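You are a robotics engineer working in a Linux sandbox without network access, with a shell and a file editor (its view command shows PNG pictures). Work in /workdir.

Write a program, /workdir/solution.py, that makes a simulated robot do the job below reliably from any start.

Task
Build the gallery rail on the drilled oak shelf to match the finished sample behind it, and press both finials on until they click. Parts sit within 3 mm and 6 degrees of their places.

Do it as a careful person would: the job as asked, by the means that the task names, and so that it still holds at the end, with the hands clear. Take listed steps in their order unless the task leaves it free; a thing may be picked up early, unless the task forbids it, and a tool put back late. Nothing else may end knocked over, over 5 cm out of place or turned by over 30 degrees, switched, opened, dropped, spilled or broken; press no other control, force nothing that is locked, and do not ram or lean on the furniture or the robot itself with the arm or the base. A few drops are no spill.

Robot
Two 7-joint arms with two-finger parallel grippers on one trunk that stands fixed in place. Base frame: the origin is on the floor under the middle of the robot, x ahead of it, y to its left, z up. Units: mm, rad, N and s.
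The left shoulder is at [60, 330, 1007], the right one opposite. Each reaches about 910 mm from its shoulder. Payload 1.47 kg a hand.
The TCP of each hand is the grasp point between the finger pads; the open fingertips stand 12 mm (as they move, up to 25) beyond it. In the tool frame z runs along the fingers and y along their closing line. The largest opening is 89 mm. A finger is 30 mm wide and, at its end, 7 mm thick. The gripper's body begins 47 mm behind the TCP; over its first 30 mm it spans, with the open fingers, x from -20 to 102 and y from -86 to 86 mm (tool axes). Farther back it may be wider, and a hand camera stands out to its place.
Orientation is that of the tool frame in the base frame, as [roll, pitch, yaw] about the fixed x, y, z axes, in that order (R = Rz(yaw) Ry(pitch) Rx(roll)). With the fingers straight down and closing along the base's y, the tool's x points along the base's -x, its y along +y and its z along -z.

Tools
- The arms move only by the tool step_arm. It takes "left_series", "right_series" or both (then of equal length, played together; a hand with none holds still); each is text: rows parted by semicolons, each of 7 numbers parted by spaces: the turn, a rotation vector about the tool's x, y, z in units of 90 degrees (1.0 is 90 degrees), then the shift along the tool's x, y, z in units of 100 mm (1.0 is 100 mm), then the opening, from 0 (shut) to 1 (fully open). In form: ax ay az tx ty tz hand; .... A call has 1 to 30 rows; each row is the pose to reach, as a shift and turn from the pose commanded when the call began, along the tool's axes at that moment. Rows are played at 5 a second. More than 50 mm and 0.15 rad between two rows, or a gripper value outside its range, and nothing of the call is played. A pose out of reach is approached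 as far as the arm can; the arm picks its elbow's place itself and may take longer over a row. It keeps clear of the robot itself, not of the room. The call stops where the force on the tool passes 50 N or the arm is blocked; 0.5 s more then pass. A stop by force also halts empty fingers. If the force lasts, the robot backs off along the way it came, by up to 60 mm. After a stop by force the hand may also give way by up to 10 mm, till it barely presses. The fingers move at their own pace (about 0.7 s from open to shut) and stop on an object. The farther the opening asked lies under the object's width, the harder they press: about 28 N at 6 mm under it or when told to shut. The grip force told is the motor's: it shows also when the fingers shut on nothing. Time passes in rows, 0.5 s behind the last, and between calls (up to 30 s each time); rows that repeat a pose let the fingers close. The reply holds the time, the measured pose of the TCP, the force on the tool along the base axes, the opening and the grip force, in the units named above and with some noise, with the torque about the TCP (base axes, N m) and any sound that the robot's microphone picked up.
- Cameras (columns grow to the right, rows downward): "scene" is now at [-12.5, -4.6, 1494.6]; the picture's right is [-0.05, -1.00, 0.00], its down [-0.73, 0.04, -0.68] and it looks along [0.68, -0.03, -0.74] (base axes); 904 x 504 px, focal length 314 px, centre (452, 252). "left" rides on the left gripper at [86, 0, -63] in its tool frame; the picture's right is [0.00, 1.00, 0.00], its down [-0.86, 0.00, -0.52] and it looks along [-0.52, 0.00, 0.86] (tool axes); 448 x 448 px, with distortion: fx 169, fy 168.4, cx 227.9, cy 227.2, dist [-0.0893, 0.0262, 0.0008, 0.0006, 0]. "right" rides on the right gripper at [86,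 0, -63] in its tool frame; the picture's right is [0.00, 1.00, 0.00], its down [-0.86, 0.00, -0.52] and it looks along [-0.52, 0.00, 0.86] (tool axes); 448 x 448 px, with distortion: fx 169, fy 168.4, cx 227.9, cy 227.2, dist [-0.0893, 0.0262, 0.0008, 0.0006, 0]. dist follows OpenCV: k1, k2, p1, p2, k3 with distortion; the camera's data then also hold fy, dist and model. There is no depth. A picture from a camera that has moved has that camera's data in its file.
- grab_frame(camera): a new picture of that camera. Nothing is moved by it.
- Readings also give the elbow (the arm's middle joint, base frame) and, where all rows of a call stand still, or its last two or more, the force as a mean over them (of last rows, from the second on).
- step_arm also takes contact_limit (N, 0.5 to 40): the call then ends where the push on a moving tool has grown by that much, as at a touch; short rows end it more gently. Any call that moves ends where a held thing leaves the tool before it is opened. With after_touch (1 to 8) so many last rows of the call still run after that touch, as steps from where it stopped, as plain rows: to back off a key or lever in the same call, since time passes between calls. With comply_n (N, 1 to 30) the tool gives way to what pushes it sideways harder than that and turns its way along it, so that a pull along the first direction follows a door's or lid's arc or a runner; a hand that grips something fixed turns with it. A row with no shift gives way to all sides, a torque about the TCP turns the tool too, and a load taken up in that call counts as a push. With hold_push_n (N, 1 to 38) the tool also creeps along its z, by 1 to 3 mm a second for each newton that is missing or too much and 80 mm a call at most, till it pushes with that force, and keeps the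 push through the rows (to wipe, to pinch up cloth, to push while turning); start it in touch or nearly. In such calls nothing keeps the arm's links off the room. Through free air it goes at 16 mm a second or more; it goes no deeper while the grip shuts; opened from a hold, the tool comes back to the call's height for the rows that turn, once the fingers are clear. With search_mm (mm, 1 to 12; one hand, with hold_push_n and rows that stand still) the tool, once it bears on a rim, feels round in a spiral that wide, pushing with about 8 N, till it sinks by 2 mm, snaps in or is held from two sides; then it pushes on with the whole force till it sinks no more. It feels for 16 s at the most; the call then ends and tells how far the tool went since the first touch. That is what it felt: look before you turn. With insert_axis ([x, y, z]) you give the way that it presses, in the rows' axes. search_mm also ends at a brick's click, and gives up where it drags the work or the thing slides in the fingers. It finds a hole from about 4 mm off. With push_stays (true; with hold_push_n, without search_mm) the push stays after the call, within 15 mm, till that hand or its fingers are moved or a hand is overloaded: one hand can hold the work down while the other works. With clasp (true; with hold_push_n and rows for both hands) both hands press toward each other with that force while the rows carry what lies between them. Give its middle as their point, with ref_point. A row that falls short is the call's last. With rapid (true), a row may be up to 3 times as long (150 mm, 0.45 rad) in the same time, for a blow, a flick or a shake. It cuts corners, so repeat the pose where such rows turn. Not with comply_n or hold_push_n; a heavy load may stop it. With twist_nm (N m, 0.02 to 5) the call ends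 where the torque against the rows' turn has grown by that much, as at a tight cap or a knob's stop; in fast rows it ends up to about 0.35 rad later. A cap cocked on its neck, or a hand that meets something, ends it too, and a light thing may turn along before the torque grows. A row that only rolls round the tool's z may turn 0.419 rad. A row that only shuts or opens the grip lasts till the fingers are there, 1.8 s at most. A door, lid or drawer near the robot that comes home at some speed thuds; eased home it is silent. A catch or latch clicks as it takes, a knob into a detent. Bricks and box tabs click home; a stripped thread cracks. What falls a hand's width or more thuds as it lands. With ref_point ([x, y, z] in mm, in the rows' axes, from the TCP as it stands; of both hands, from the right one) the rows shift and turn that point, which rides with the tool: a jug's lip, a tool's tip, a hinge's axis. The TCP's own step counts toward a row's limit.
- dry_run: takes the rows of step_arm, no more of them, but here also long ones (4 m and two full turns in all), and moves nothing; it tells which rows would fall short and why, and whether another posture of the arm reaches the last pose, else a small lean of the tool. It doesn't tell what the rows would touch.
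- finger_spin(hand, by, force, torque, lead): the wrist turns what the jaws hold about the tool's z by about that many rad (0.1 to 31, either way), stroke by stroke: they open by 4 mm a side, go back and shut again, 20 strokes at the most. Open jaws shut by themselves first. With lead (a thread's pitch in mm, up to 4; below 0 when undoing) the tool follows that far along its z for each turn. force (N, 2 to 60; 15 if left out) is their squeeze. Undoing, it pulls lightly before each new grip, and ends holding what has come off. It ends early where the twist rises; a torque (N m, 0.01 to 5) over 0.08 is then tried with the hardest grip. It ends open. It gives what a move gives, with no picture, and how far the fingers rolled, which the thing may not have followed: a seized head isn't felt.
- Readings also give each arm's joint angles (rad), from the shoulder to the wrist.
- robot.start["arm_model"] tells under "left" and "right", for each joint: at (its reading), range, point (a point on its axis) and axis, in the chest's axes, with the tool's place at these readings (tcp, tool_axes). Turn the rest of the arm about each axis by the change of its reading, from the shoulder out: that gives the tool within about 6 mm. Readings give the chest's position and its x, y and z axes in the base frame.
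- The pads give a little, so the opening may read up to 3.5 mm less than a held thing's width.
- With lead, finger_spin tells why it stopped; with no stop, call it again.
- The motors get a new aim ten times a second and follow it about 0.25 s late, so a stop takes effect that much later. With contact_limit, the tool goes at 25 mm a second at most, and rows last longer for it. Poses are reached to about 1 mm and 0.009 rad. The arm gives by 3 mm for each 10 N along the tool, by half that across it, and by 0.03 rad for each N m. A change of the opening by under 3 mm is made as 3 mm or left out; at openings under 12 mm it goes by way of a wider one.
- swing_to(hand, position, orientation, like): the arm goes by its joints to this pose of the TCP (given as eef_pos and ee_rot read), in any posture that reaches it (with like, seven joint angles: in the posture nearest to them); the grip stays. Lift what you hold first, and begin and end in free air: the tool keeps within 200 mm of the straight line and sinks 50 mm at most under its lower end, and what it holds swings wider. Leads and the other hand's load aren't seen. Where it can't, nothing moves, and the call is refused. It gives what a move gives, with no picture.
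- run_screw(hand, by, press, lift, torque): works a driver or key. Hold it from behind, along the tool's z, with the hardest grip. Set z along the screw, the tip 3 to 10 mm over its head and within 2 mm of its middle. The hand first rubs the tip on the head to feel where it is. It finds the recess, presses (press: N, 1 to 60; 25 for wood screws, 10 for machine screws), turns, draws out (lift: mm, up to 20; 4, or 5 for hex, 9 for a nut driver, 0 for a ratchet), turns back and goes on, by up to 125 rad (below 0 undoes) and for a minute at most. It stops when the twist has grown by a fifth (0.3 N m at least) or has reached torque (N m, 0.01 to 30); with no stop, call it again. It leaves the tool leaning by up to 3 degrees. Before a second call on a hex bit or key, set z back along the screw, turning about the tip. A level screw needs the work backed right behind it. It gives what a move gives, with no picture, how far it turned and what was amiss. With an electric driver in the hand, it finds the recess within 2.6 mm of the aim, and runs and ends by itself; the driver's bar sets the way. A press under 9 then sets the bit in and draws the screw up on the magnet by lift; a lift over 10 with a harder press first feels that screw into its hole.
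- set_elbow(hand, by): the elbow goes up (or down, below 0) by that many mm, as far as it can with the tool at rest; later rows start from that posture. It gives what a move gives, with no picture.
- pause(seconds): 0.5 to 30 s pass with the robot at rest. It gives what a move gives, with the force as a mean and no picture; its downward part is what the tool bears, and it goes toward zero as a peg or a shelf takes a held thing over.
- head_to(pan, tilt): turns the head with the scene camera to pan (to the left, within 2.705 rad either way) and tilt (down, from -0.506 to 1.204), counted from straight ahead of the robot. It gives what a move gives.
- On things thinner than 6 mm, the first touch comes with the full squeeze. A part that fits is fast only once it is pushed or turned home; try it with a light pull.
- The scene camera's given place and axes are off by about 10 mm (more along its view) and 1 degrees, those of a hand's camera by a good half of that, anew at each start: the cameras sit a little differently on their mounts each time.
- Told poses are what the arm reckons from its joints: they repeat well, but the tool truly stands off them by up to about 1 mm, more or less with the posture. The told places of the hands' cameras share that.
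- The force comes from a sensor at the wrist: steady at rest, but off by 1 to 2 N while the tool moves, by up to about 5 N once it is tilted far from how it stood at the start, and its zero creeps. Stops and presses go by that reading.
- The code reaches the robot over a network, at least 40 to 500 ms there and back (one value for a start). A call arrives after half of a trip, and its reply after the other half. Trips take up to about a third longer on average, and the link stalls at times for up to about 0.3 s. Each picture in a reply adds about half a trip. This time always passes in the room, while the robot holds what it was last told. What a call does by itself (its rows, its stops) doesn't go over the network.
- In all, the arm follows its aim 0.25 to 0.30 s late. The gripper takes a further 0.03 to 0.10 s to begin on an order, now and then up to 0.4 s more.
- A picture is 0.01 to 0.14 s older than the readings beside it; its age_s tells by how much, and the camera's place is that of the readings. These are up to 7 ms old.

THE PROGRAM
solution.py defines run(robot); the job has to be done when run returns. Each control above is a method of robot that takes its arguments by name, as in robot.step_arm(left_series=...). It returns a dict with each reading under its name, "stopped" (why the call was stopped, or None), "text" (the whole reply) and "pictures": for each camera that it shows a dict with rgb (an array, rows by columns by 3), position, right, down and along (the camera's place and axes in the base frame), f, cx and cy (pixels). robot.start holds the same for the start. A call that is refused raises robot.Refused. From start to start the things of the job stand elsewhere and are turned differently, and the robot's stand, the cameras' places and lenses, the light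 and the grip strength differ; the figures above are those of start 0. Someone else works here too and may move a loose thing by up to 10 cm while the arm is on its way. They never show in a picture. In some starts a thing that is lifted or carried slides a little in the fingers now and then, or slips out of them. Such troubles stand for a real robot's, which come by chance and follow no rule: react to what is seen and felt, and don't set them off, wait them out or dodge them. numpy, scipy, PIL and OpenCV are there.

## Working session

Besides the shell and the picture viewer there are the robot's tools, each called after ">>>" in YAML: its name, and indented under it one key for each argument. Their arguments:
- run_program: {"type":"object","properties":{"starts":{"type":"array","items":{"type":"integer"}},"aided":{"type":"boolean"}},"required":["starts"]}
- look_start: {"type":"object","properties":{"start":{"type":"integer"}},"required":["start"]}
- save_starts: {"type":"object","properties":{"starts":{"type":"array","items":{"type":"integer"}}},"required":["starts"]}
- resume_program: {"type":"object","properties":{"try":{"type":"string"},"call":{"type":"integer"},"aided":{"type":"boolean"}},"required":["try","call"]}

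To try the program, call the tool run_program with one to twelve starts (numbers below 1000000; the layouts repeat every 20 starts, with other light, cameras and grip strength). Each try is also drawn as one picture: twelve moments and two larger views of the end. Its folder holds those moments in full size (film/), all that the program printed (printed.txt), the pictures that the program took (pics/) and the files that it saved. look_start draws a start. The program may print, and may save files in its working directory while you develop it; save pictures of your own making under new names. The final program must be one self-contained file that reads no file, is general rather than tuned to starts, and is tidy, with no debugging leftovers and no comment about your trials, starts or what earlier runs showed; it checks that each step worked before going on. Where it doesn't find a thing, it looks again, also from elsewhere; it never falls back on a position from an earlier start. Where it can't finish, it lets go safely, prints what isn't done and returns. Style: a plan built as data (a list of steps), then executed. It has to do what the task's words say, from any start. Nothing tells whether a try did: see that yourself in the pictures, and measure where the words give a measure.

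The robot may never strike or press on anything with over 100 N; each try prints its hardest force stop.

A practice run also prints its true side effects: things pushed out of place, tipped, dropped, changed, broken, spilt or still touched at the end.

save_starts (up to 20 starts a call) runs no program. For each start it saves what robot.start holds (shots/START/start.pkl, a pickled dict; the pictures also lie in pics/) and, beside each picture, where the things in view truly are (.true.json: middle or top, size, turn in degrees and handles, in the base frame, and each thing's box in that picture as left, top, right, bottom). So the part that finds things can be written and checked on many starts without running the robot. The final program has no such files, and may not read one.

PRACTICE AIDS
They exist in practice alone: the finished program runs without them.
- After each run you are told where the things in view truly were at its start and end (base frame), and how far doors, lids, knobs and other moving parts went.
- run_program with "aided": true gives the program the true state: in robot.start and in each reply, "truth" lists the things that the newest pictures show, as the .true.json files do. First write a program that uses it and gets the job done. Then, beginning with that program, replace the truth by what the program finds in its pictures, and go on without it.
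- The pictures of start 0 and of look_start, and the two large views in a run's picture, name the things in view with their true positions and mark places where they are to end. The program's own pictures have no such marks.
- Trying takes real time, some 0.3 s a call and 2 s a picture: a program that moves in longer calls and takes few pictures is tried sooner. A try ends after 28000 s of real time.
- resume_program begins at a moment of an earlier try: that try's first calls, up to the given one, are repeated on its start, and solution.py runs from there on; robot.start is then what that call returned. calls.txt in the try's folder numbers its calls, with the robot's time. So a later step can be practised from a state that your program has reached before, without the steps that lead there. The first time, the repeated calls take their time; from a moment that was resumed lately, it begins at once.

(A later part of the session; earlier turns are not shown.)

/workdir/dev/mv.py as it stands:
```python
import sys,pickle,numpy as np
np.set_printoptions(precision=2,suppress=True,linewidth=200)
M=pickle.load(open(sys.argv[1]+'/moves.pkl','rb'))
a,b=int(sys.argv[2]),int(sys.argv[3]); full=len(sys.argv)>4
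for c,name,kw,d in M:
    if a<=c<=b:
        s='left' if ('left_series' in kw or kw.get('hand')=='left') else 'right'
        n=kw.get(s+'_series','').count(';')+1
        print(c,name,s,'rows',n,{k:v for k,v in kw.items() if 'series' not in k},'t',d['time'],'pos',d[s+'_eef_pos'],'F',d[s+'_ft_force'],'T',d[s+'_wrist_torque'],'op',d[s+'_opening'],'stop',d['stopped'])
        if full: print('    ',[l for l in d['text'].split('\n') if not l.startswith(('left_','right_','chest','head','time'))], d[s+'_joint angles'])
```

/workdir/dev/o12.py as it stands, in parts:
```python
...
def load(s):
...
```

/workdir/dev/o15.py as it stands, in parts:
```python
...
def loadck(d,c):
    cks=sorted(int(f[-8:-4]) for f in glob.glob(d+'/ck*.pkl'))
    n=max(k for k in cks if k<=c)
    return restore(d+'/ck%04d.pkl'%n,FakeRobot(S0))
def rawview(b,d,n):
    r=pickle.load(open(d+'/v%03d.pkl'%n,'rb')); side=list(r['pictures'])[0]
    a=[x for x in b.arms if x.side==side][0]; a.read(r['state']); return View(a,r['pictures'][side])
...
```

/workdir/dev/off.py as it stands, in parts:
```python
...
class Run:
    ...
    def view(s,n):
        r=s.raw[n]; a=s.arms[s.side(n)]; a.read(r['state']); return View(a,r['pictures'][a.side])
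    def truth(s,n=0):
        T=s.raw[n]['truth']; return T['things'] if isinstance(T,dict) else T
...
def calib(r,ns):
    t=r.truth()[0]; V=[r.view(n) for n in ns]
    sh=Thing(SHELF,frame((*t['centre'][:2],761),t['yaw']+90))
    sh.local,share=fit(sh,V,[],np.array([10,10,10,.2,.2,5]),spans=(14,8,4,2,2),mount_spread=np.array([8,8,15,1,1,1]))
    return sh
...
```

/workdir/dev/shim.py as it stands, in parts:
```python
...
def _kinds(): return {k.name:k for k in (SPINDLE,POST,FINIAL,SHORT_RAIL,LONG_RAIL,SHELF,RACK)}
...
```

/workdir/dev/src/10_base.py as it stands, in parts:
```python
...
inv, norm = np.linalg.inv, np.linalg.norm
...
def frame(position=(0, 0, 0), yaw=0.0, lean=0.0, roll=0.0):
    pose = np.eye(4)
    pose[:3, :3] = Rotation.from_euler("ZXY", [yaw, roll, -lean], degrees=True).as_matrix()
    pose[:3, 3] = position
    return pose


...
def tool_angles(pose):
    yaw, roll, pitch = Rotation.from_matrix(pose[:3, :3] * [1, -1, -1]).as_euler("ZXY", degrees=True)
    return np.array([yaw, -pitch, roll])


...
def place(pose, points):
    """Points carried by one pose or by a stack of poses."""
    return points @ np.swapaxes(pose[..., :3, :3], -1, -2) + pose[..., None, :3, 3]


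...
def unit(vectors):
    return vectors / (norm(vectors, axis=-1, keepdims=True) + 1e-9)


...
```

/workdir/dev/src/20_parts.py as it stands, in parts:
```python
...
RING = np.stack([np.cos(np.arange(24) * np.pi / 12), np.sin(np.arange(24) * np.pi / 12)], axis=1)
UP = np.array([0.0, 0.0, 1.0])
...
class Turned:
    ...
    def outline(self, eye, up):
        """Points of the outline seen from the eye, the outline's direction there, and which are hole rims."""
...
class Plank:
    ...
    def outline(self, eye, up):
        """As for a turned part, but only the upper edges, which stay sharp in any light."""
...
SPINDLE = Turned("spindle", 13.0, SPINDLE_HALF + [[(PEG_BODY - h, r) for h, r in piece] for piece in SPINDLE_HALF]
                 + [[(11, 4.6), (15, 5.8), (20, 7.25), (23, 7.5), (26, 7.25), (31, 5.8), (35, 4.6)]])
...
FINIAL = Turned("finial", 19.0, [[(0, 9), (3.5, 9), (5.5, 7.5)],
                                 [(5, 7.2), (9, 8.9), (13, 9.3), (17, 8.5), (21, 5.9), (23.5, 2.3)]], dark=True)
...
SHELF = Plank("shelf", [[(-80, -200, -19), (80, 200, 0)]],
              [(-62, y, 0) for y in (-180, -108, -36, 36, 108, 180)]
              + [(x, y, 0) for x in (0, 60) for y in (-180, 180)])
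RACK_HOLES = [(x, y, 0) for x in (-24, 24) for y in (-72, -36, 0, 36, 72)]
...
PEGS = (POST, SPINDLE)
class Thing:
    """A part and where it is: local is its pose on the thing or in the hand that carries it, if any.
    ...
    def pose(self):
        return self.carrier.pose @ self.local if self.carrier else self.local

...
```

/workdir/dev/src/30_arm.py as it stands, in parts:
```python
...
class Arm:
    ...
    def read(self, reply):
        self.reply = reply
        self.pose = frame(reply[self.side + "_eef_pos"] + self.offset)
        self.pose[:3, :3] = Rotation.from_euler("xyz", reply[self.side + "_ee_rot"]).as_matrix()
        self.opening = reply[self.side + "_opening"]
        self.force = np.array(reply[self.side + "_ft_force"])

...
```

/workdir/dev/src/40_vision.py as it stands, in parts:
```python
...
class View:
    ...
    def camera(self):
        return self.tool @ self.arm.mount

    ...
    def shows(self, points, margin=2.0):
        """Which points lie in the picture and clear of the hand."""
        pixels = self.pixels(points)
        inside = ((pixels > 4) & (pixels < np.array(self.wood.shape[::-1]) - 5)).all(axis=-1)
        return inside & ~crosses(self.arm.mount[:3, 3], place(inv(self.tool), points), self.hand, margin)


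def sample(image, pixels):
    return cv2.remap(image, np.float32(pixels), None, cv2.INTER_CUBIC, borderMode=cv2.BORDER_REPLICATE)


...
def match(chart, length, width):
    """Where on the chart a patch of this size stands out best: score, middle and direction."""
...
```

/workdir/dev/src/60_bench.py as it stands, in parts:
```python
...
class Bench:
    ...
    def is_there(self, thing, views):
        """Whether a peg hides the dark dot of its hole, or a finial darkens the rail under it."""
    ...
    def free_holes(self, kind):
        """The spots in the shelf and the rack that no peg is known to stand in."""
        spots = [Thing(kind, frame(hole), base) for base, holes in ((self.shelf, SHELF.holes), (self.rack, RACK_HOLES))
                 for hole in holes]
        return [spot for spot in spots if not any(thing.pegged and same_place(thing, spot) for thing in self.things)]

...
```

```bash
cd /workdir; python dev/mv.py runs/022_start14 505 512 full | cut -c1-400; grep "=====" runs/022_start14/log.txt | cut -c1-220; python - <<'EOF'
import pickle
M=pickle.load(open('/workdir/runs/022_start14/moves.pkl','rb'))
for c,n,kw,d in M:
    if c==508: print(kw['right_series'].replace('; ','\n')); print(d['text'])
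EOF
```

```text
505 step_arm right rows 2 {} t 823.1 pos [699.4, -374.4, 784.9] F [-0.1, -0.5, -0.6] T [0.07, 0.0, -0.03] op 20.0 stop None
     ["right joints allow a turn about the tool's z of: [3.316, -3.142]"] [-0.08, 1.091, 0.035, 0.855, -0.044, 1.457, -0.024]
506 step_arm right rows 30 {} t 829.9 pos [772.5, -269.4, 781.7] F [0.1, 0.0, -0.8] T [-0.02, -0.03, -0.01] op 20.0 stop None
     ["right joints allow a turn about the tool's z of: [0.349, -6.283]"] [0.377, 0.948, -0.431, 1.318, 0.555, 0.723, 2.735]
508 step_arm right rows 30 {} t 833.6 pos [773.7, -223.1, 856.7] F [-0.1, -0.6, -1.2] T [0.11, -0.02, -0.01] op 20.0 stop None
     ['right hand out of reach, approached as far as the arm can: row 14 (row 14: the arm is stretched; short by 3.0 mm and 0.087 rad)', "right joints allow a turn about the tool's z of: [1.396, -4.712]"] [0.077, 1.267, -0.073, 0.38, 0.332, 1.499, 1.564]
509 step_arm right rows 11 {} t 836.5 pos [690.4, -235.8, 783.7] F [-0.1, -0.5, -0.6] T [0.09, -0.02, -0.02] op 20.0 stop None
     ["right joints allow a turn about the tool's z of: [1.92, -5.061]"] [0.155, 0.785, -0.112, 1.456, 0.426, 0.942, 1.347]
510 step_arm right rows 18 {'contact_limit': 3} t 838.9 pos [690.6, -235.9, 771.7] F [0.2, -0.7, -0.2] T [0.11, 0.0, 0.0] op 20.0 stop stopped in row 9 (right hand): the force on the tool changed by as much as was asked; the commanded pose now lies on the row's line, as far along as the tool got
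     ["right joints allow a turn about the tool's z of: [1.92, -5.061]", "stopped in row 9 (right hand): the force on the tool changed by as much as was asked; the commanded pose now lies on the row's line, as far along as the tool got"] [0.152, 0.806, -0.108, 1.456, 0.431, 0.922, 1.34]
511 step_arm right rows 4 {} t 840.7 pos [690.6, -235.9, 771.8] F [0.0, -0.7, -0.4] T [0.11, -0.03, -0.01] op 36.4 stop None
     ["right joints allow a turn about the tool's z of: [1.92, -5.061]"] [0.152, 0.806, -0.108, 1.456, 0.431, 0.922, 1.34]
512 step_arm right rows 1 {} t 841.5 pos [689.3, -235.9, 816.1] F [-0.3, -0.1, -1.1] T [0.04, -0.05, -0.01] op 36.4 stop None
     ["right joints allow a turn about the tool's z of: [1.92, -5.061]"] [0.159, 0.73, -0.122, 1.452, 0.41, 0.998, 1.37]
[c60 v27 t116] ===== stand a post 2.50 left [676.33 407.24 788.38] [59.95  5.   -0.01] grip [-1.1 -1.9 49. ] 36.00 -> [675.93 169.26 790.62] [-9.71  4.99  0.02]
[c101 v31 t179] ===== stand a post 0.29 right [675.98 169.3  790.68] [40.28 26.99  0.02] grip [ 9.84  5.72 46.36] 36.00 -> [ 860.29 -163.14  790.83] [10.28 26.99  0.02]
[c137 v35 t235] ===== stand a spindle 1.40 left [675.75 371.15 781.38] [-50.14  34.    -0.01] grip [-9.   10.72 53.76] 29.00 -> [ 740.74 -184.35  783.76] [-39.68  33.99   0.02]
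[c181 v39 t303] ===== stand a spindle 1.42 right [675.81 262.79 781.38] [59.89 41.   -0.01] grip [ -8.22 -14.23  51.9 ] 29.00 -> [ 799.76 -174.01  783.76] [-19.69  40.99   0.02]
[c228 v43 t371] ===== stand a spindle 2.39 right [675.22 298.45 781.33] [50.   41.   -0.01] grip [-10.57 -12.59  51.9 ] 29.00 -> [847.85 -91.68 783.72] [-9.64 40.99  0.02]
[c253 v47 t430] ===== stand a spindle 1.22 left [723.12 262.88 781.28] [49.99 34.   -0.01] grip [ -9.01 -10.73  53.76] 29.00 -> [834.83 -20.87 783.64] [-19.59  33.99   0.02]
[c287 v51 t481] ===== stand a spindle 0.43 left [675.94 334.92 781.25] [-40.03  27.    -0.01] grip [-8.7   7.31 55.31] 29.00 -> [822.03  49.89 783.62] [-19.74  26.99   0.02]
[c323 v55 t532] ===== stand a spindle 0.24 left [723.94 298.82 781.24] [49.87 20.   -0.01] grip [-5.51 -6.56 56.53] 29.00 -> [809.12 120.45 783.62] [-19.71  19.99   0.02]
[c358 v59 t581] ===== stand a post 0.14 left [723.86 406.85 788.21] [69.85 12.   -0.01] grip [-1.79 -4.91 48.54] 36.00 -> [795.95 191.43 790.59] [-9.73 11.99  0.02]
[c384 v63 t623] ===== stand a spindle 0.12 left [723.84 335.25 781.23] [49.92 12.   -0.01] grip [-3.35 -3.99 57.5 ] 29.00 -> [675.38 169.44 783.58] [-9.74 11.99  0.02]
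[c418 v67 t670] ===== stand a spindle 0.00 left [723.81 371.09 781.23] [-0.18 12.   -0.01] grip [-5.21  0.   57.5 ] 29.00 -> [734.87 179.93 783.56] [-9.71 11.99  0.02]
[c450 v71 t715] ===== lay a short rail 4.38 right [ 749.31 -308.72  746.76] [-2.39 15.04  0.  ] grip [-36.49   0.    30.12] 36.00 -> [736.28  70.77 767.59] [10.27 15.01 -0.02]
[c470 v74 t756] ===== lay a short rail 2.19 left [735.74  70.54 767.6 ] [-169.66   -0.01    0.01] grip [-10.     0.    27.09] 36.00 -> [734.06 180.03 813.57] [10.34  0.01 -0.01]
[c495 v78 t805] ===== lay a short rail 5.06 right [ 724.92 -375.26  746.76] [ -1.27 -14.96   0.  ] grip [-23.51   0.    30.12] 36.00 -> [761.71 -70.96 767.64] [-169.56  -15.01    0.01]
-0.00000 0.00000 -0.00000 -0.00198 0.00003 -0.00738 0.00000
-0.00000 0.00000 -0.00000 -0.00198 0.00003 -0.00738 0.00000
-0.02073 0.00026 -0.07727 -0.01347 0.03954 -0.01206 0.00000
-0.04146 0.00052 -0.15455 -0.02497 0.07906 -0.01675 0.00000
-0.06219 0.00077 -0.23182 -0.03646 0.11857 -0.02143 0.00000
-0.08293 0.00103 -0.30909 -0.09086 0.15870 -0.18608 0.00000
-0.10368 0.00129 -0.38636 -0.12105 0.19848 -0.26049 0.00000
-0.12443 0.00156 -0.46363 -0.19274 0.23886 -0.48959 0.00000
-0.14518 0.00182 -0.54089 -0.26442 0.27924 -0.71869 0.00000
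-0.16594 0.00208 -0.61816 -0.27394 0.31873 -0.71599 0.00000
-0.18670 0.00235 -0.69542 -0.28345 0.35821 -0.71329 0.00000
-0.20747 0.00262 -0.77268 -0.29295 0.39770 -0.71055 0.00000
-0.22825 0.00289 -0.84994 -0.30246 0.43718 -0.70781 0.00000
-0.24903 0.00317 -0.92720 -0.31196 0.47667 -0.70508 0.00000
-0.21999 0.04149 -0.97582 -0.33128 0.49662 -0.75802 0.00000
-0.19002 0.08044 -1.02352 -0.35059 0.51657 -0.81095 0.00000
-0.16866 0.10277 -1.06850 -0.35535 0.53632 -0.80960 0.00000
-0.14665 0.12543 -1.11309 -0.36011 0.55606 -0.80825 0.00000
-0.15711 0.11855 -1.19248 -0.36962 0.59555 -0.80555 0.00000
-0.16757 0.11103 -1.27183 -0.37913 0.63503 -0.80285 0.00000
-0.17802 0.10284 -1.35115 -0.38864 0.67452 -0.80014 0.00000
-0.18847 0.09394 -1.43043 -0.39816 0.71401 -0.79744 0.00000
-0.19892 0.08429 -1.50966 -0.40767 0.75349 -0.79474 0.00000
-0.20935 0.07385 -1.58884 -0.41718 0.79298 -0.79203 0.00000
-0.21978 0.06254 -1.66796 -0.42669 0.83246 -0.78933 0.00000
-0.23020 0.05030 -1.74700 -0.43621 0.87195 -0.78663 0.00000
-0.24061 0.03707 -1.82597 -0.44572 0.91144 -0.78393 0.00000
-0.25101 0.02275 -1.90484 -0.45523 0.95092 -0.78122 0.00000
0.26120 -0.00723 1.98209 -0.46474 0.99041 -0.77852 0.00000
0.25084 0.00884 1.90345 -0.47426 1.02989 -0.77582 0.00000
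time: 833.6
left_eef_pos: [430.1, 450.0, 987.6]
left_ee_rot: [-3.14, 0.0, -0.003]
left_ft_force: [0.1, -0.2, 0.1]
left_wrist_torque: [0.02, 0.06, 0.0]
left_opening: 88.8
left_grasp_force: 0.0
left_joint angles: [-0.281, -0.284, -0.03, 2.274, -0.01, 1.15, -0.309]
left_elbow: [29.1, 323.1, 1303.0]
right_eef_pos: [773.7, -223.1, 856.7]
right_ee_rot: [3.136, 0.262, -1.534]
right_ft_force: [-0.1, -0.6, -1.2]
right_wrist_torque: [0.11, -0.02, -0.01]
right_opening: 20.0
right_grasp_force: 28.3
right_joint angles: [0.077, 1.267, -0.073, 0.38, 0.332, 1.499, 1.564]
right_elbow: [354.9, -311.1, 1045.0]
right hand out of reach, approached as far as the arm can: row 14 (row 14: the arm is stretched; short by 3.0 mm and 0.087 rad)
right joints allow a turn about the tool's z of: [1.396, -4.712]
chest position: [0.1, -0.0, 1007.2]
chest axes: [[1.0, 0.0, -0.0001], [0.0, 1.0, 0.0], [0.0001, 0.0, 1.0]]
head pan, tilt: [0.091, 0.848]
```

```bash
cd /workdir; grep -H "TROUBLE" runs/0*/log.txt | cut -c1-160; grep -H -i "not where\|Not done" runs/0*/printed.txt | cut -c1-160 | head -40; cat dev/t_drop.py; cat dev/o14.py
```

```text
runs/017_start10/log.txt:[c332 v42 t520] TROUBLE no way to bring the short rail to its place
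runs/017_start100/log.txt:[c77 v16 t124] TROUBLE the spindle slipped out of the fingers
runs/017_start14/log.txt:[c41 v13 t73] TROUBLE the post slipped out of the fingers
runs/017_start18/log.txt:[c371 v46 t587] TROUBLE the fingers did not close on the short rail
runs/017_start2/log.txt:[c425 v43 t711] TROUBLE the short rail slipped out of the fingers
runs/017_start7/log.txt:[c38 v13 t79] TROUBLE the spindle slipped out of the fingers
runs/021_start20/log.txt:[c106 v19 t184] TROUBLE the post slipped out of the fingers
runs/021_start20/log.txt:[c117 v20 t204] TROUBLE the spindle slipped out of the fingers
runs/021_start20/log.txt:[c128 v21 t222] TROUBLE the spindle slipped out of the fingers
runs/021_start20/log.txt:[c137 v22 t235] TROUBLE the fingers met something above the spindle
runs/021_start20/log.txt:[c141 v23 t242] TROUBLE the rack is not where it was
runs/021_start20/log.txt:[c154 v24 t264] TROUBLE the short rail slipped out of the fingers
runs/021_start20/log.txt:[c167 v26 t284] TROUBLE the finial slipped out of the fingers
runs/021_start21/log.txt:[c262 v28 t437] TROUBLE the spindle slipped out of the fingers
runs/021_start21/log.txt:[c381 v41 t635] TROUBLE the short rail slipped out of the fingers
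runs/021_start21/log.txt:[c392 v42 t656] TROUBLE the short rail slipped out of the fingers
runs/021_start21/log.txt:[c406 v43 t681] TROUBLE the long rail slipped out of the fingers
runs/021_start21/log.txt:[c420 v44 t705] TROUBLE the finial slipped out of the fingers
runs/021_start21/log.txt:[c431 v45 t726] TROUBLE the finial slipped out of the fingers
runs/021_start22/log.txt:[c393 v43 t675] TROUBLE the short rail slipped out of the fingers
runs/021_start22/log.txt:[c407 v44 t704] TROUBLE the short rail slipped out of the fingers
runs/021_start22/log.txt:[c418 v45 t725] TROUBLE the long rail slipped out of the fingers
runs/021_start22/log.txt:[c431 v46 t749] TROUBLE the finial slipped out of the fingers
runs/021_start22/log.txt:[c435 v47 t756] TROUBLE the finial is not where it was
runs/021_start24/log.txt:[c98 v19 t159] TROUBLE the post slipped out of the fingers
runs/021_start24/log.txt:[c109 v20 t176] TROUBLE the spindle slipped out of the fingers
runs/021_start24/log.txt:[c120 v21 t192] TROUBLE the spindle slipped out of the fingers
runs/021_start24/log.txt:[c131 v22 t210] TROUBLE the spindle slipped out of the fingers
runs/021_start24/log.txt:[c142 v23 t229] TROUBLE the post slipped out of the fingers
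runs/021_start24/log.txt:[c156 v24 t251] TROUBLE the short rail slipped out of the fingers
runs/021_start24/log.txt:[c167 v25 t268] TROUBLE the finial slipped out of the fingers
runs/021_start26/log.txt:[c160 v25 t245] TROUBLE the spindle slipped out of the fingers
runs/021_start26/log.txt:[c227 v34 t342] TROUBLE the spindle slipped out of the fingers
runs/021_start26/log.txt:[c332 v44 t485] TROUBLE the fingers did not close on the short rail
runs/021_start26/log.txt:[c336 v45 t491] TROUBLE the short rail is not where it was
runs/021_start26/log.txt:[c350 v46 t513] TROUBLE the long rail slipped out of the fingers
runs/021_start26/log.txt:[c365 v48 t536] TROUBLE the finial slipped out of the fingers
runs/021_start26/log.txt:[c378 v49 t559] TROUBLE the finial slipped out of the fingers
runs/021_start28/log.txt:[c91 v19 t148] TROUBLE the post slipped out of the fingers
runs/021_start28/log.txt:[c102 v20 t166] TROUBLE the spindle slipped out of the fingers
runs/021_start28/log.txt:[c115 v21 t184] TROUBLE the spindle slipped out of the fingers
runs/021_start28/log.txt:[c126 v22 t200] TROUBLE the spindle slipped out of the fingers
runs/021_start28/log.txt:[c137 v23 t218] TROUBLE the post slipped out of the fingers
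runs/021_start28/log.txt:[c151 v24 t241] TROUBLE the short rail slipped out of the fingers
runs/021_start28/log.txt:[c163 v25 t258] TROUBLE the finial slipped out of the fingers
runs/021_start29/log.txt:[c171 v25 t293] TROUBLE the spindle slipped out of the fingers
runs/021_start29/log.txt:[c182 v26 t312] TROUBLE the spindle slipped out of the fingers
runs/021_start29/log.txt:[c193 v27 t332] TROUBLE the spindle slipped out of the fingers
runs/021_start29/log.txt:[c205 v28 t354] TROUBLE the post slipped out of the fingers
runs/021_start29/log.txt:[c219 v29 t379] TROUBLE the short rail slipped out of the fingers
runs/021_start29/log.txt:[c230 v30 t398] TROUBLE the finial slipped out of the fingers
runs/021_start31/log.txt:[c395 v46 t734] TROUBLE the short rail slipped out of the fingers
runs/021_start31/log.txt:[c408 v47 t762] TROUBLE the long rail slipped out of the fingers
runs/021_start31/log.txt:[c421 v48 t786] TROUBLE the finial slipped out of the fingers
runs/021_start31/log.txt:[c432 v49 t807] TROUBLE the finial slipped out of the fingers
runs/021_start33/log.txt:[c42 v13 t91] TROUBLE the spindle slipped out of the fingers
runs/021_start33/log.txt:[c195 v26 t362] TROUBLE the spindle slipped out of the fingers
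runs/021_start33/log.txt:[c336 v42 t614] TROUBLE the short rail slipped out of the fingers
runs/021_start33/log.txt:[c347 v43 t637] TROUBLE the long rail slipped out of the fingers
runs/021_start33/log.txt:[c353 v44 t650] TROUBLE the finial is not where it was
runs/021_start33/log.txt:[c357 v45 t656] TROUBLE the finial is not where it was
runs/021_start35/log.txt:[c43 v15 t85] TROUBLE the shelf is not where it was
runs/021_start35/log.txt:[c352 v46 t578] TROUBLE the short rail slipped out of the fingers
runs/021_start35/log.txt:[c365 v47 t602] TROUBLE the long rail slipped out of the fingers
runs/021_start35/log.txt:[c376 v48 t624] TROUBLE the finial slipped out of the fingers
runs/021_start35/log.txt:[c389 v49 t648] TROUBLE the finial slipped out of the fingers
runs/022_start100/log.txt:[c110 v30 t190] TROUBLE the spindle slipped out of the fingers
runs/022_start14/log.txt:[c508 v80 t834] TROUBLE the right arm did not get where it was sent
runs/022_start7/log.txt:[c641 v74 t1052] TROUBLE the fingers did not get hold of the short rail
runs/011_start100/printed.txt:Not done: the left arm did not get where it was sent
runs/012_start0/printed.txt:Not done: the spindle would not go onto its place [None, None]
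runs/012_start4/printed.txt:Not done: the spindle would not go onto its place [None, None]
runs/012_start5/printed.txt:Not done: the left arm did not get where it was sent ['stopped in row 14 (left hand): the held thing left the tool; the commanded po
runs/012_start6/printed.txt:Not done: the post would not go onto its place [None, None]
runs/017_start10/printed.txt:Not done: no way to bring the short rail to its place
runs/017_start100/printed.txt:Not done: the spindle slipped out of the fingers
runs/017_start14/printed.txt:Not done: the post slipped out of the fingers
runs/017_start18/printed.txt:Not done: the fingers did not close on the short rail
runs/017_start2/printed.txt:Not done: the short rail slipped out of the fingers
runs/017_start7/printed.txt:Not done: the spindle slipped out of the fingers
runs/018_start10/printed.txt:Not done: the long rail is not where it was [None, None]
runs/019_start10/printed.txt:Not done: a finial did not click [None, None]

_grip=Arm.grip
def _g(s,gap):
    _grip(s,gap)
    if gap==0 and DROP[0]: s.robot.drop_in=int(RNG.integers(3,DROP[0])); DROP[0]=0
Arm.grip=_g
DROP=[0]
def run(robot):
    global RNG
    seed=int(abs(robot.start['left_eef_pos'][0]*10+robot.start['pictures']['left']['f']*1000)); RNG=np.random.default_rng(seed)
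    robot = _Log(robot)
    b, done = Builder(robot), []
    b.done=done
    try:
        b.survey(); plan=make_plan(b)
        mode=seed%2; k=int(RNG.integers(2,6))
        drops=set(range(k,10)) if mode==0 else set()
        drops|={10,11,12,13,14} if mode else {11,13}
        if mode and RNG.random()<.5: drops.discard(10)
        if mode==0: drops-=set(sorted(i for i in drops if i<10 and plan[i][1] is SPINDLE)[3:]); skip=set(range(k,15))-drops
        else: skip=set()
        print('mode',mode,k)
        for i,(name, kind, goals) in enumerate(plan):
            if i in skip: continue
            note("=====", name, goals[0][:3, 3]); DROP[0]=(9 if kind is LONG_RAIL else 13) if i in drops else 0
            try: done.append(b.bring(kind, goals, done))
            except Trouble as t:
                note('TROUBLE',t); robot.drop_in=None
                for arm in b.arms:
                    if arm.load: note('lost',arm.load.kind.name,arm.pose[:3,3]); b.things.remove(arm.load); arm.load=None
                    if not arm.parked: arm.rise(30); arm.grip(40)
        b.things.append(Thing(FINIAL,frame((0,900,835))))
        checkpoint(b); note('SEARCH')
        for arm in b.arms:
            b.overview(arm)
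            for y in (130,20): b.look_from(arm,(b.shelf.middle[0],b.shelf.middle[1]+arm.sign*y,b.table+220))
        T={}
        for n in range(robot.n-8,robot.n):
            t=_pk.load(open('v%03d.pkl'%n,'rb'))['truth']; t=t['things'] if isinstance(t,dict) else t
            for x in t: T[(x['name'],)+tuple(np.round(np.array(x['centre'])/6))]=x
        odd=[]
        for t in T.values():
            c=np.array(t['centre'])
            if 'shelf' not in t['name'] and min(norm(c-x.middle) for x in b.things)>9 and all(norm(c-o)>5 for o in odd):
                odd.append(c); note('ODD',t['name'],t['centre'],t['tilt'],t['yaw']); print(t['name'],t['centre'],t['tilt'])
                arm=b.arms[int(c[1]<0)]
                if c[2]>700:
                    for d in (-35,35): b.look_from(arm,(c[0],c[1]+d,max(c[2]+170,960)))
    finally:
        robot.dump()
from off import *
import json, os
os.chdir('/workdir')
_kl=[]
class Sim(Builder):
    def pick(s,arm,thing,grip): s.held=thing; s.g=grip; arm.load=thing; thing.put(thing.pose,None); s.pose0=thing.pose
    def put_down(s,*a): pass
    def let_go(s,arm,spot,gap): t=arm.load; arm.load=None; t.local,t.carrier,t.rough=spot.local,spot.carrier,spot.rough
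    def is_there(s,*a): return True
    def press_on(s,f): return True
    def pass_over(s,g,t,grip):
        t.load,g.load=g.load,None
        hold=tool((580,0,s.floor+50),roll=-45*g.sign); rp=hold@inv(s.g.local); c=rp@grip.local
        print('   pass',g.strain(hold),g.posture(hold),t.strain(c),t.posture(c),tool_angles(c),c[:3,3]); t.load.local=rp
    def lay_out(s,leg): t=leg.arm.load; leg.arm.load=None; t.local,t.carrier,t.rough=leg.spot.local,None,False; print('   laid',t.middle,tool_angles(leg.goal.pose@leg.grip.local))
    def take_stock(s,*a): raise SystemExit('STUCK')
    def unload(s,a): pass
Arm.grip=lambda *a:None; Arm.look=lambda *a:None
_fit=fit
def fit(*a,**k): return None,0
import off; off.fit=fit; off.note=lambda *a: (print(*a) if a[0] in('=====','===== turn over','TROUBLE') and (VERBOSE or 'TROUBLE' in a[0] or float(a[2] if a[0]=='=====' else 9)>2) else None)
VERBOSE=0
def world(i):
    S=pickle.load(open(f'shots/{i}/start.pkl','rb')); b=Sim(FakeRobot(S))
    T=json.load(open(f'shots/{i}/pics/000_scene.true.json'))['things']
    t=T[0]; b.shelf=Thing(SHELF,frame((*t['centre'][:2],761),t['yaw']+90))
    pegs=[t for t in T if 'spindle' in t['name'] or 'post' in t['name']]
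    y=max(t['centre'][1] for t in pegs)-72
    b.rack=Thing(RACK,frame((700,y,758))); b.things=[b.shelf,b.rack]+[Thing(POST if h[1]>70 else SPINDLE,frame(h),b.rack) for h in RACK_HOLES]
    for t in T:
        c=(*t['centre'][:2],740)
        if 'short' in t['name']: b.things.append(Thing(SHORT_RAIL,frame(c,t['yaw']+90)))
        if 'long' in t['name']: b.things.append(Thing(LONG_RAIL,frame(c,t['yaw'])))
        if 'finial' in t['name']: b.things.append(Thing(FINIAL,frame(c,t['yaw'])@FINIAL.beds[int(t['tilt']>45)]))
    for kind,spots in ((SHORT_RAIL,[(760,-330),(760,-400)]),(FINIAL,[(560,-330),(600,-400)]),(LONG_RAIL,[(560,0)])):
        for k in range(PARTS[kind]-sum(t.kind is kind for t in b.things)): b.things.append(Thing(kind,frame((*spots[k],740),90*(kind is LONG_RAIL))))
    b.clutter[182:,:165]=1
    return b
def go(b):
    t0=time.time()
    try: b.build(make_plan(b))
    except SystemExit: print('STUCK',[s.text for s in b.todo][:3])
    print('%.0fs'%(time.time()-t0))
if __name__=='__main__':
  for i in map(int,sys.argv[1:]):
    print('LAYOUT',i); go(world(i))
```

```bash
cd /workdir; cat > dev/o16.py <<'EOF'
import pickle,glob,numpy as np,sys
for d in sorted(glob.glob('/workdir/runs/01[2-9]*')+glob.glob('/workdir/runs/02*')) if len(sys.argv)<2 else sys.argv[1:]:
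    last=None; names=set()
    for f in sorted(glob.glob(d+'/v*.pkl')):
        r=pickle.load(open(f,'rb')); T=r.get('truth')
        if not T: break
        T=T['things'] if isinstance(T,dict) else T
        names|={t['name'] for t in T}
        s=[t for t in T if 'shelf' in t['name']]
        if s:
            c=np.r_[s[0]['centre'][:2],s[0]['yaw']]
            if last is not None and abs(c-last).max()>2: print(d[14:],f[-8:],r.get('calls'),last,c)
            last=c
print(names)
EOF
python dev/o16.py; sed -n 1,40p runs/021_start35/log.txt | cut -c1-200 | grep -n "c3[0-9]\|c4[0-9]"
```

```text
022_start7 v050.pkl 355 [718. -48. -96.] [713. -48. -95.]
{'long top rail', 'dark corner post', 'dark finial', 'turned spindle', 'short top rail', 'drilled oak shelf'}
4:[c30 v12 t55] calibrated right [755.23  96.94 761.28   0.01  -0.06   1.13] 0.96 [ 82.83  -1.87 -58.69 -24.33 -24.39  88.08]
5:[c30 v12 t55] rack [700.14 434.88 757.65  -0.    -0.     0.18] 0.93
6:[c30 v12 t55] peg light [96.38 99.98 98.65 81.93 54.6  74.35 92.16 84.21 92.69 52.59]
7:[c30 v12 t55] found? long rail 0.86 [559.89  92.77 739.74  -0.03   0.03  80.09] 0.99
8:[c30 v12 t55] found? short rail 0.94 [ 743.99 -195.61  739.17    0.01   -0.07   14.71] 0.99
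9:[c30 v12 t55] found? short rail 0.86 [ 723.64 -280.06  739.22    0.01   -0.04   17.65] 0.99
10:[c30 v12 t55] found? finial 1.00 [ 565.29 -233.49  740.29   -0.01    0.     10.47] 0.98
11:[c30 v12 t55] found? finial 1.00 [ 589.34 -187.66  748.54  -35.04   82.86   36.29] 0.93
12:[c30 v12 t55] ===== stand a spindle [  60. -180.    0.]
13:[c30 v12 t55] route 1.70 left spindle [724.36 362.95 780.65] [70.18 41.   -0.  ] grip [ -5.62 -15.44  51.9 ] -> [819.26 -80.64 783.76] [-38.52  40.97  -0.04] final
14:[c34 v13 t69] refresh rack [-0.82  0.51  0.    0.   -0.    0.05] 0.99
15:[c38 v13 t76] gripped 12.90 [-0.7 -0.2  0.6] [-0.4   0.72  0.81  0.15 -0.09  0.07]
16:[c41 v14 t83] in hand [-0.    0.93  0.06  0.   -0.34  0.02] 0.83 at [-36. -60.   0.]
17:[c41 v14 t83] in hand [-0.42  1.06  0.65  0.02 -0.62  0.04] 0.78 at [-36. -60.   0.]
18:[c43 v15 t85] refresh shelf [ 0.22 -0.98  0.    0.    0.   -0.09] 0.52
19:[c43 v15 t85] TROUBLE the shelf is not where it was
20:[c43 v15 t85] lost spindle [807.  -71.1 866.7]
21:[c45 v15 t90] ===== stand a spindle [   0. -180.    0.]
22:[c45 v15 t90] route 0.48 left spindle [723.46 399.49 780.68] [70.22 27.   -0.  ] grip [ -3.89 -10.69  55.31] -> [759.28 -82.18 783.79] [-28.52  26.97  -0.04] final
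23:[c47 v16 t96] refresh rack [ 0.29 -0.18 -0.   -0.   -0.    0.03] 0.99
```

```bash
cd /workdir; cat > dev/o17.py <<'EOF'
exec(open('/workdir/dev/o15.py').read().split("if __name__")[0])
def stands_out(view,thing,others=()):
    eye=view.camera[:3,3]; pose=thing.pose
    local,tangents,_=thing.kind.outline(place(inv(pose),eye[None])[0],UP)
    keep=view.shows(place(pose,local))&(local[:,2]>1)
    if keep.sum()<10: return np.nan
    pixels=view.pixels(place(pose,local[keep]))
    along=unit(view.pixels(place(pose,(local+0.3*tangents)[keep]))-pixels); normals=along@[[0,1],[-1,0]]
    L=np.log(view.rgb+15)
    steps=np.arange(-2,2.1,1)
    prof=sample(L,pixels[:,None]+steps[:,None]*normals[:,None])
    across=norm(prof[:,2:]-prof[:,:-2],axis=-1).max(axis=1)
    prof=sample(L,pixels[:,None]+steps[:,None]*along[:,None])
    par=norm(prof[:,2:]-prof[:,:-2],axis=-1).mean(axis=1)
    return np.mean(np.clip((across-par)/0.15,0,1))
def leans(view,thing):
    return np.nanmax([stands_out(view,Thing(thing.kind,thing.pose@frame(yaw=y)@frame((0,0,t/6),0,t))) for y in range(0,360,20) for t in (12,20,28)])
if __name__=='__main__':
  for d in sys.argv[1:]:
    for l in open(d+'/log.txt'):
        m=re.match(r'\[c(\d+) v(\d+) t\d+\]    there\? (\w+) \[(.*?)\] (.*)',l)
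        if not m: continue
        c,v=int(m[1]),int(m[2]); b=loadck(d,c); V=rawview(b,d,v-1); kind=_kinds()[m[3]]; p=np.array(m[4].split(),float)
        th=Thing(kind,frame(p))
        absent=[(stands_out(V,s),b.is_there(s,[V])) for s in b.free_holes(kind) if norm(s.pose[:3,3]-p)>5 and norm(s.pose[:3,3]-p)<130] if kind in PEGS and 0 else []
        absent=[stands_out(V,s) for s in b.free_holes(kind) if 5<norm(s.pose[:3,3]-p)<130] if kind in PEGS else []
        print(c,m[3],'lean %2.0f'%tool_angles(V.tool)[1],m[5],'up %.2f'%stands_out(V,th),'tilted %.2f'%leans(V,th),'absent',np.array(absent))
EOF
time python dev/o17.py runs/022_start0 runs/022_start7 runs/022_start14
```

```text
116 spindle lean 43 [1.37] up 0.94 tilted 0.62 absent [ nan 0.18]
158 spindle lean 42 [1.27] up 0.87 tilted 0.62 absent [0.22  nan]
191 post lean 27 [1.13] up 0.80 tilted 0.60 absent [0.59]
221 spindle lean 20 [1.24] up 0.86 tilted 0.77 absent [0.46]
259 spindle lean 12 [1.45] up 0.87 tilted 0.78 absent [0.43]
289 spindle lean 12 [1.27] up 0.81 tilted 0.71 absent [0.39]
319 spindle lean 12 [1.38] up 0.90 tilted 0.70 absent [0.4  0.29]
352 spindle lean 20 [1.43] up 0.73 tilted 0.67 absent [0.1  0.16 0.3 ]
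388 spindle lean 12 [1.25] up 0.76 tilted 0.78 absent [0.15 0.23  nan]
427 post lean 12 [1.14] up 0.88 tilted 0.66 absent [0.3  0.32 0.34]
554 finial lean 10 [0.73] up 0.94 tilted 0.92 absent []
590 finial lean 20 [0.7] up 0.97 tilted 0.94 absent []
98 spindle lean 41 [1.39] up 0.98 tilted 0.63 absent [ nan 0.09]
125 spindle lean 35 [0.94] up 0.99 tilted 0.62 absent [0.13 0.3 ]
157 post lean 27 [1.06] up 0.93 tilted 0.63 absent [0.52]
188 spindle lean 20 [1.15] up 0.82 tilted 0.60 absent [0.5]
216 spindle lean 12 [1.2] up 0.77 tilted 0.55 absent [0.26]
377 spindle lean  8 [1.31] up 0.76 tilted 0.59 absent [0.26]
407 spindle lean 12 [1.19] up 0.82 tilted 0.66 absent [0.41 0.26]
442 spindle lean 20 [1.25] up 0.58 tilted 0.62 absent [0.06 0.07]
571 spindle lean 12 [0.98] up 0.71 tilted 0.66 absent [0.11]
609 post lean 13 [1.16] up 0.83 tilted 0.81 absent [0.34]
101 post lean  6 [1.12] up 0.93 tilted 0.84 absent [0.1  0.54]
137 post lean 28 [1.39] up 1.00 tilted 0.70 absent [0.22 0.05 0.12]
181 spindle lean 35 [1.11] up 0.77 tilted 0.56 absent [0.29]
228 spindle lean 44 [1.32] up 0.40 tilted 0.63 absent [0.31]
253 spindle lean 41 [1.24] up 0.44 tilted 0.45 absent [0.42]
287 spindle lean 35 [1.02] up 0.94 tilted 0.52 absent [0.46]
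323 spindle lean 27 [1.] up 0.40 tilted 0.40 absent [0.28]
358 spindle lean 20 [1.07] up 0.59 tilted 0.48 absent [0.27 0.29]
384 post lean 12 [1.07] up 0.92 tilted 0.83 absent [0.37 0.01 0.16  nan]
418 spindle lean 12 [0.98] up 0.78 tilted 0.71 absent [0.39 0.28 0.25]
450 spindle lean 12 [1.] up 0.60 tilted 0.63 absent [0.16 0.32 0.15]
real	0m6.372s
user	0m6.134s
sys	0m0.367s
```

```bash
cd /workdir; cat > dev/o18.py <<'EOF'
exec(open('/workdir/dev/o15.py').read().split("if __name__")[0])
import io,contextlib
def shades(thing,view,ch=0,shelf=None):
    if thing.kind is FINIAL:
        inward = unit((shelf.middle - thing.middle) @ shelf.pose[:3, 1] * shelf.pose[:3, 1])
        inner, outer = np.c_[6.5 * RING[::2], np.full(12, 4)], np.outer(np.linspace(22, 55, 12), inward)
    else:
        inner, outer = (np.c_[radius * RING[::2], np.zeros(12)] for radius in (1.2, 6.5))
    points = thing.pose[:3, 3] + np.vstack([inner, outer])
    if not(view.shows(points[:12]).all() and unit(view.camera[:3, 3] - points[0])[2] > 0.6): return None
    light=sample(view.rgb[..., ch], view.pixels(points)[None])[0]
    return np.median(light[:12]) / np.sort(light[12:])[2], norm(view.camera[:3,3]-points[0])
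R={}
for d in sys.argv[1:]:
    cks=sorted(int(f[-8:-4]) for f in glob.glob(d+'/ck*.pkl'))
    for f in sorted(glob.glob(d+'/v*.pkl'))[12:]:
        n=int(f[-7:-4]); r=pickle.load(open(f,'rb')); c=r['calls']
        b=loadck(d,max(c,cks[0])); V=rawview(b,d,n)
        if V.arm.opening<80: continue
        T=r['truth']; T=T['things'] if isinstance(T,dict) else T
        for base,holes in ((b.shelf,SHELF.holes),(b.rack,RACK_HOLES)):
            for h in holes:
                s=Thing(SPINDLE,frame(h),base); o=shades(s,V)
                if o is None: continue
                there=any(('spindle' in t['name'] or 'post' in t['name']) and norm(np.array(t['centre'])-s.middle)<10 for t in T)
                R.setdefault((base.kind.name,there,int(o[1]//100)),[]).append(o[0])
        if any('long' in t['name'] and t['centre'][2]>810 for t in T):
            for y in (-180,180):
                s=Thing(FINIAL,frame((-62,y,60)),b.shelf); o=[shades(s,V,ch,b.shelf) for ch in (0,1,2)]
                if o[0]: print(n,y,any('finial' in t['name'] and norm(np.array(t['centre'])-s.middle)<10 for t in T),np.array(o)[:,0],'%.0f'%o[0][1])
for k in sorted(R): print(k,len(R[k]),np.percentile(R[k],[0,2,10,50,90,98,100]))
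EOF
time python dev/o18.py runs/022_start0 runs/022_start7 runs/022_start14
```

```text
85 -180 True [0.73 0.75 0.95] 163
86 -180 True [0.36 0.3  0.24] 145
89 180 True [0.7  0.7  0.82] 170
('rack', False, 1) 5 [0.09 0.09 0.1  0.22 0.27 0.28 0.28]
('rack', False, 2) 186 [0.14 0.19 0.22 0.29 0.45 0.64 1.07]
('rack', False, 3) 11 [0.28 0.29 0.31 0.42 0.65 1.04 1.14]
('rack', True, 1) 42 [0.89 0.92 1.   1.14 1.45 1.65 1.88]
('rack', True, 2) 139 [0.78 0.83 0.93 1.09 1.44 1.79 3.23]
('rack', True, 3) 1 [0.77 0.77 0.77 0.77 0.77 0.77 0.77]
('shelf', False, 1) 11 [0.14 0.15 0.15 0.23 0.32 1.1  1.29]
('shelf', False, 2) 217 [0.13 0.15 0.19 0.29 0.41 0.48 1.11]
('shelf', False, 3) 44 [0.17 0.19 0.23 0.34 0.45 0.56 0.6 ]
('shelf', True, 1) 63 [0.49 0.89 0.96 1.18 1.4  1.49 1.53]
('shelf', True, 2) 116 [0.55 0.71 0.86 1.06 1.29 1.56 1.64]
('shelf', True, 3) 9 [0.58 0.6  0.67 0.77 1.16 1.18 1.19]
real	0m2.538s
user	0m2.398s
sys	0m0.217s
```

```bash
cd /workdir; cat > dev/o19.py <<'EOF'
exec(open('/workdir/dev/o15.py').read().split("if __name__")[0])
for d in sorted(glob.glob('runs/01[5-9]*')+glob.glob('runs/02[02]*')):
    fs=sorted(glob.glob(d+'/v*.pkl'))
    if len(fs)<40: continue
    r=Run(d)
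    try: calib(r,[1,2,3,4,5]); calib(r,[7,8,9,10,11])
    except Exception as e: print(d,e); continue
    for n in r.raw:
        T=r.truth(n)
        if not any('long' in t['name'] and 810<t['centre'][2]<818 for t in T): continue
        V=r.view(n)
        for t in T:
            if 'post' in t['name']:
                p=np.array([*t['centre'][:2],821.]); pts=p+np.c_[7*RING[::2],np.full(12,2)]
                if V.shows(pts).sum()>8 and unit(V.camera[:3,3]-p)[2]>0.45:
                    c=sample(V.rgb,V.pixels(pts[V.shows(pts)])[None])[0]; red=(c@[1,-2,1])/(c.sum(axis=1)+40)
                    print(d[5:],n,any('finial' in u['name'] and norm(np.array(u['centre'])-p-[0,0,12])<6 for u in T),'%.3f'%np.median(red),np.median(c,axis=0),'%.0f'%norm(V.camera[:3,3]-p),V.arm.opening)
EOF
time python dev/o19.py
```

```text
015_start0 58 False 0.002 [142.17 100.98  59.85] 175 18.0
015_start0 60 False 0.006 [126.62  90.72  56.04] 176 18.0
015_start0 61 True 0.030 [38.77 23.24 12.62] 141 88.7
015_start0 62 False 0.002 [94.97 65.97 38.86] 165 18.0
015_start0 63 False 0.002 [113.57  80.29  49.51] 184 18.0
015_start3 61 False -0.007 [131.75  96.92  59.15] 178 18.4
015_start3 63 False 0.002 [116.93  83.29  50.95] 160 18.4
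015_start3 64 False 0.004 [119.17  84.28  52.22] 171 18.4
017_start1 55 False 0.005 [109.17  79.6   49.21] 152 18.0
017_start1 56 False 0.003 [127.41  91.67  56.88] 185 18.0
017_start1 59 False -0.000 [87.61 65.44 43.07] 178 18.4
017_start5 55 False 0.004 [115.36  82.32  50.89] 138 17.9
017_start5 56 False -0.001 [128.89  91.71  54.3 ] 166 17.9
017_start5 58 False -0.003 [108.32  77.87  46.61] 158 18.4
017_start5 59 False -0.006 [116.55  84.59  51.02] 178 18.4
022_start0 82 False 0.004 [126.93  89.99  53.57] 158 88.7
022_start0 83 False -0.000 [111.09  82.78  50.85] 60 18.4
022_start0 84 False 0.000 [114.11  82.35  49.57] 163 18.4
022_start0 85 True 0.027 [109.98  80.7   61.88] 169 88.4
022_start0 86 True 0.044 [39.34 22.83 12.42] 145 88.7
022_start0 87 False 0.006 [130.09  93.72  56.78] 60 18.0
022_start0 88 False 0.006 [104.39  73.87  44.94] 169 18.0
022_start0 89 True 0.032 [86.51 61.2  41.34] 176 88.7
real	0m5.518s
user	0m9.943s
sys	0m0.306s
```

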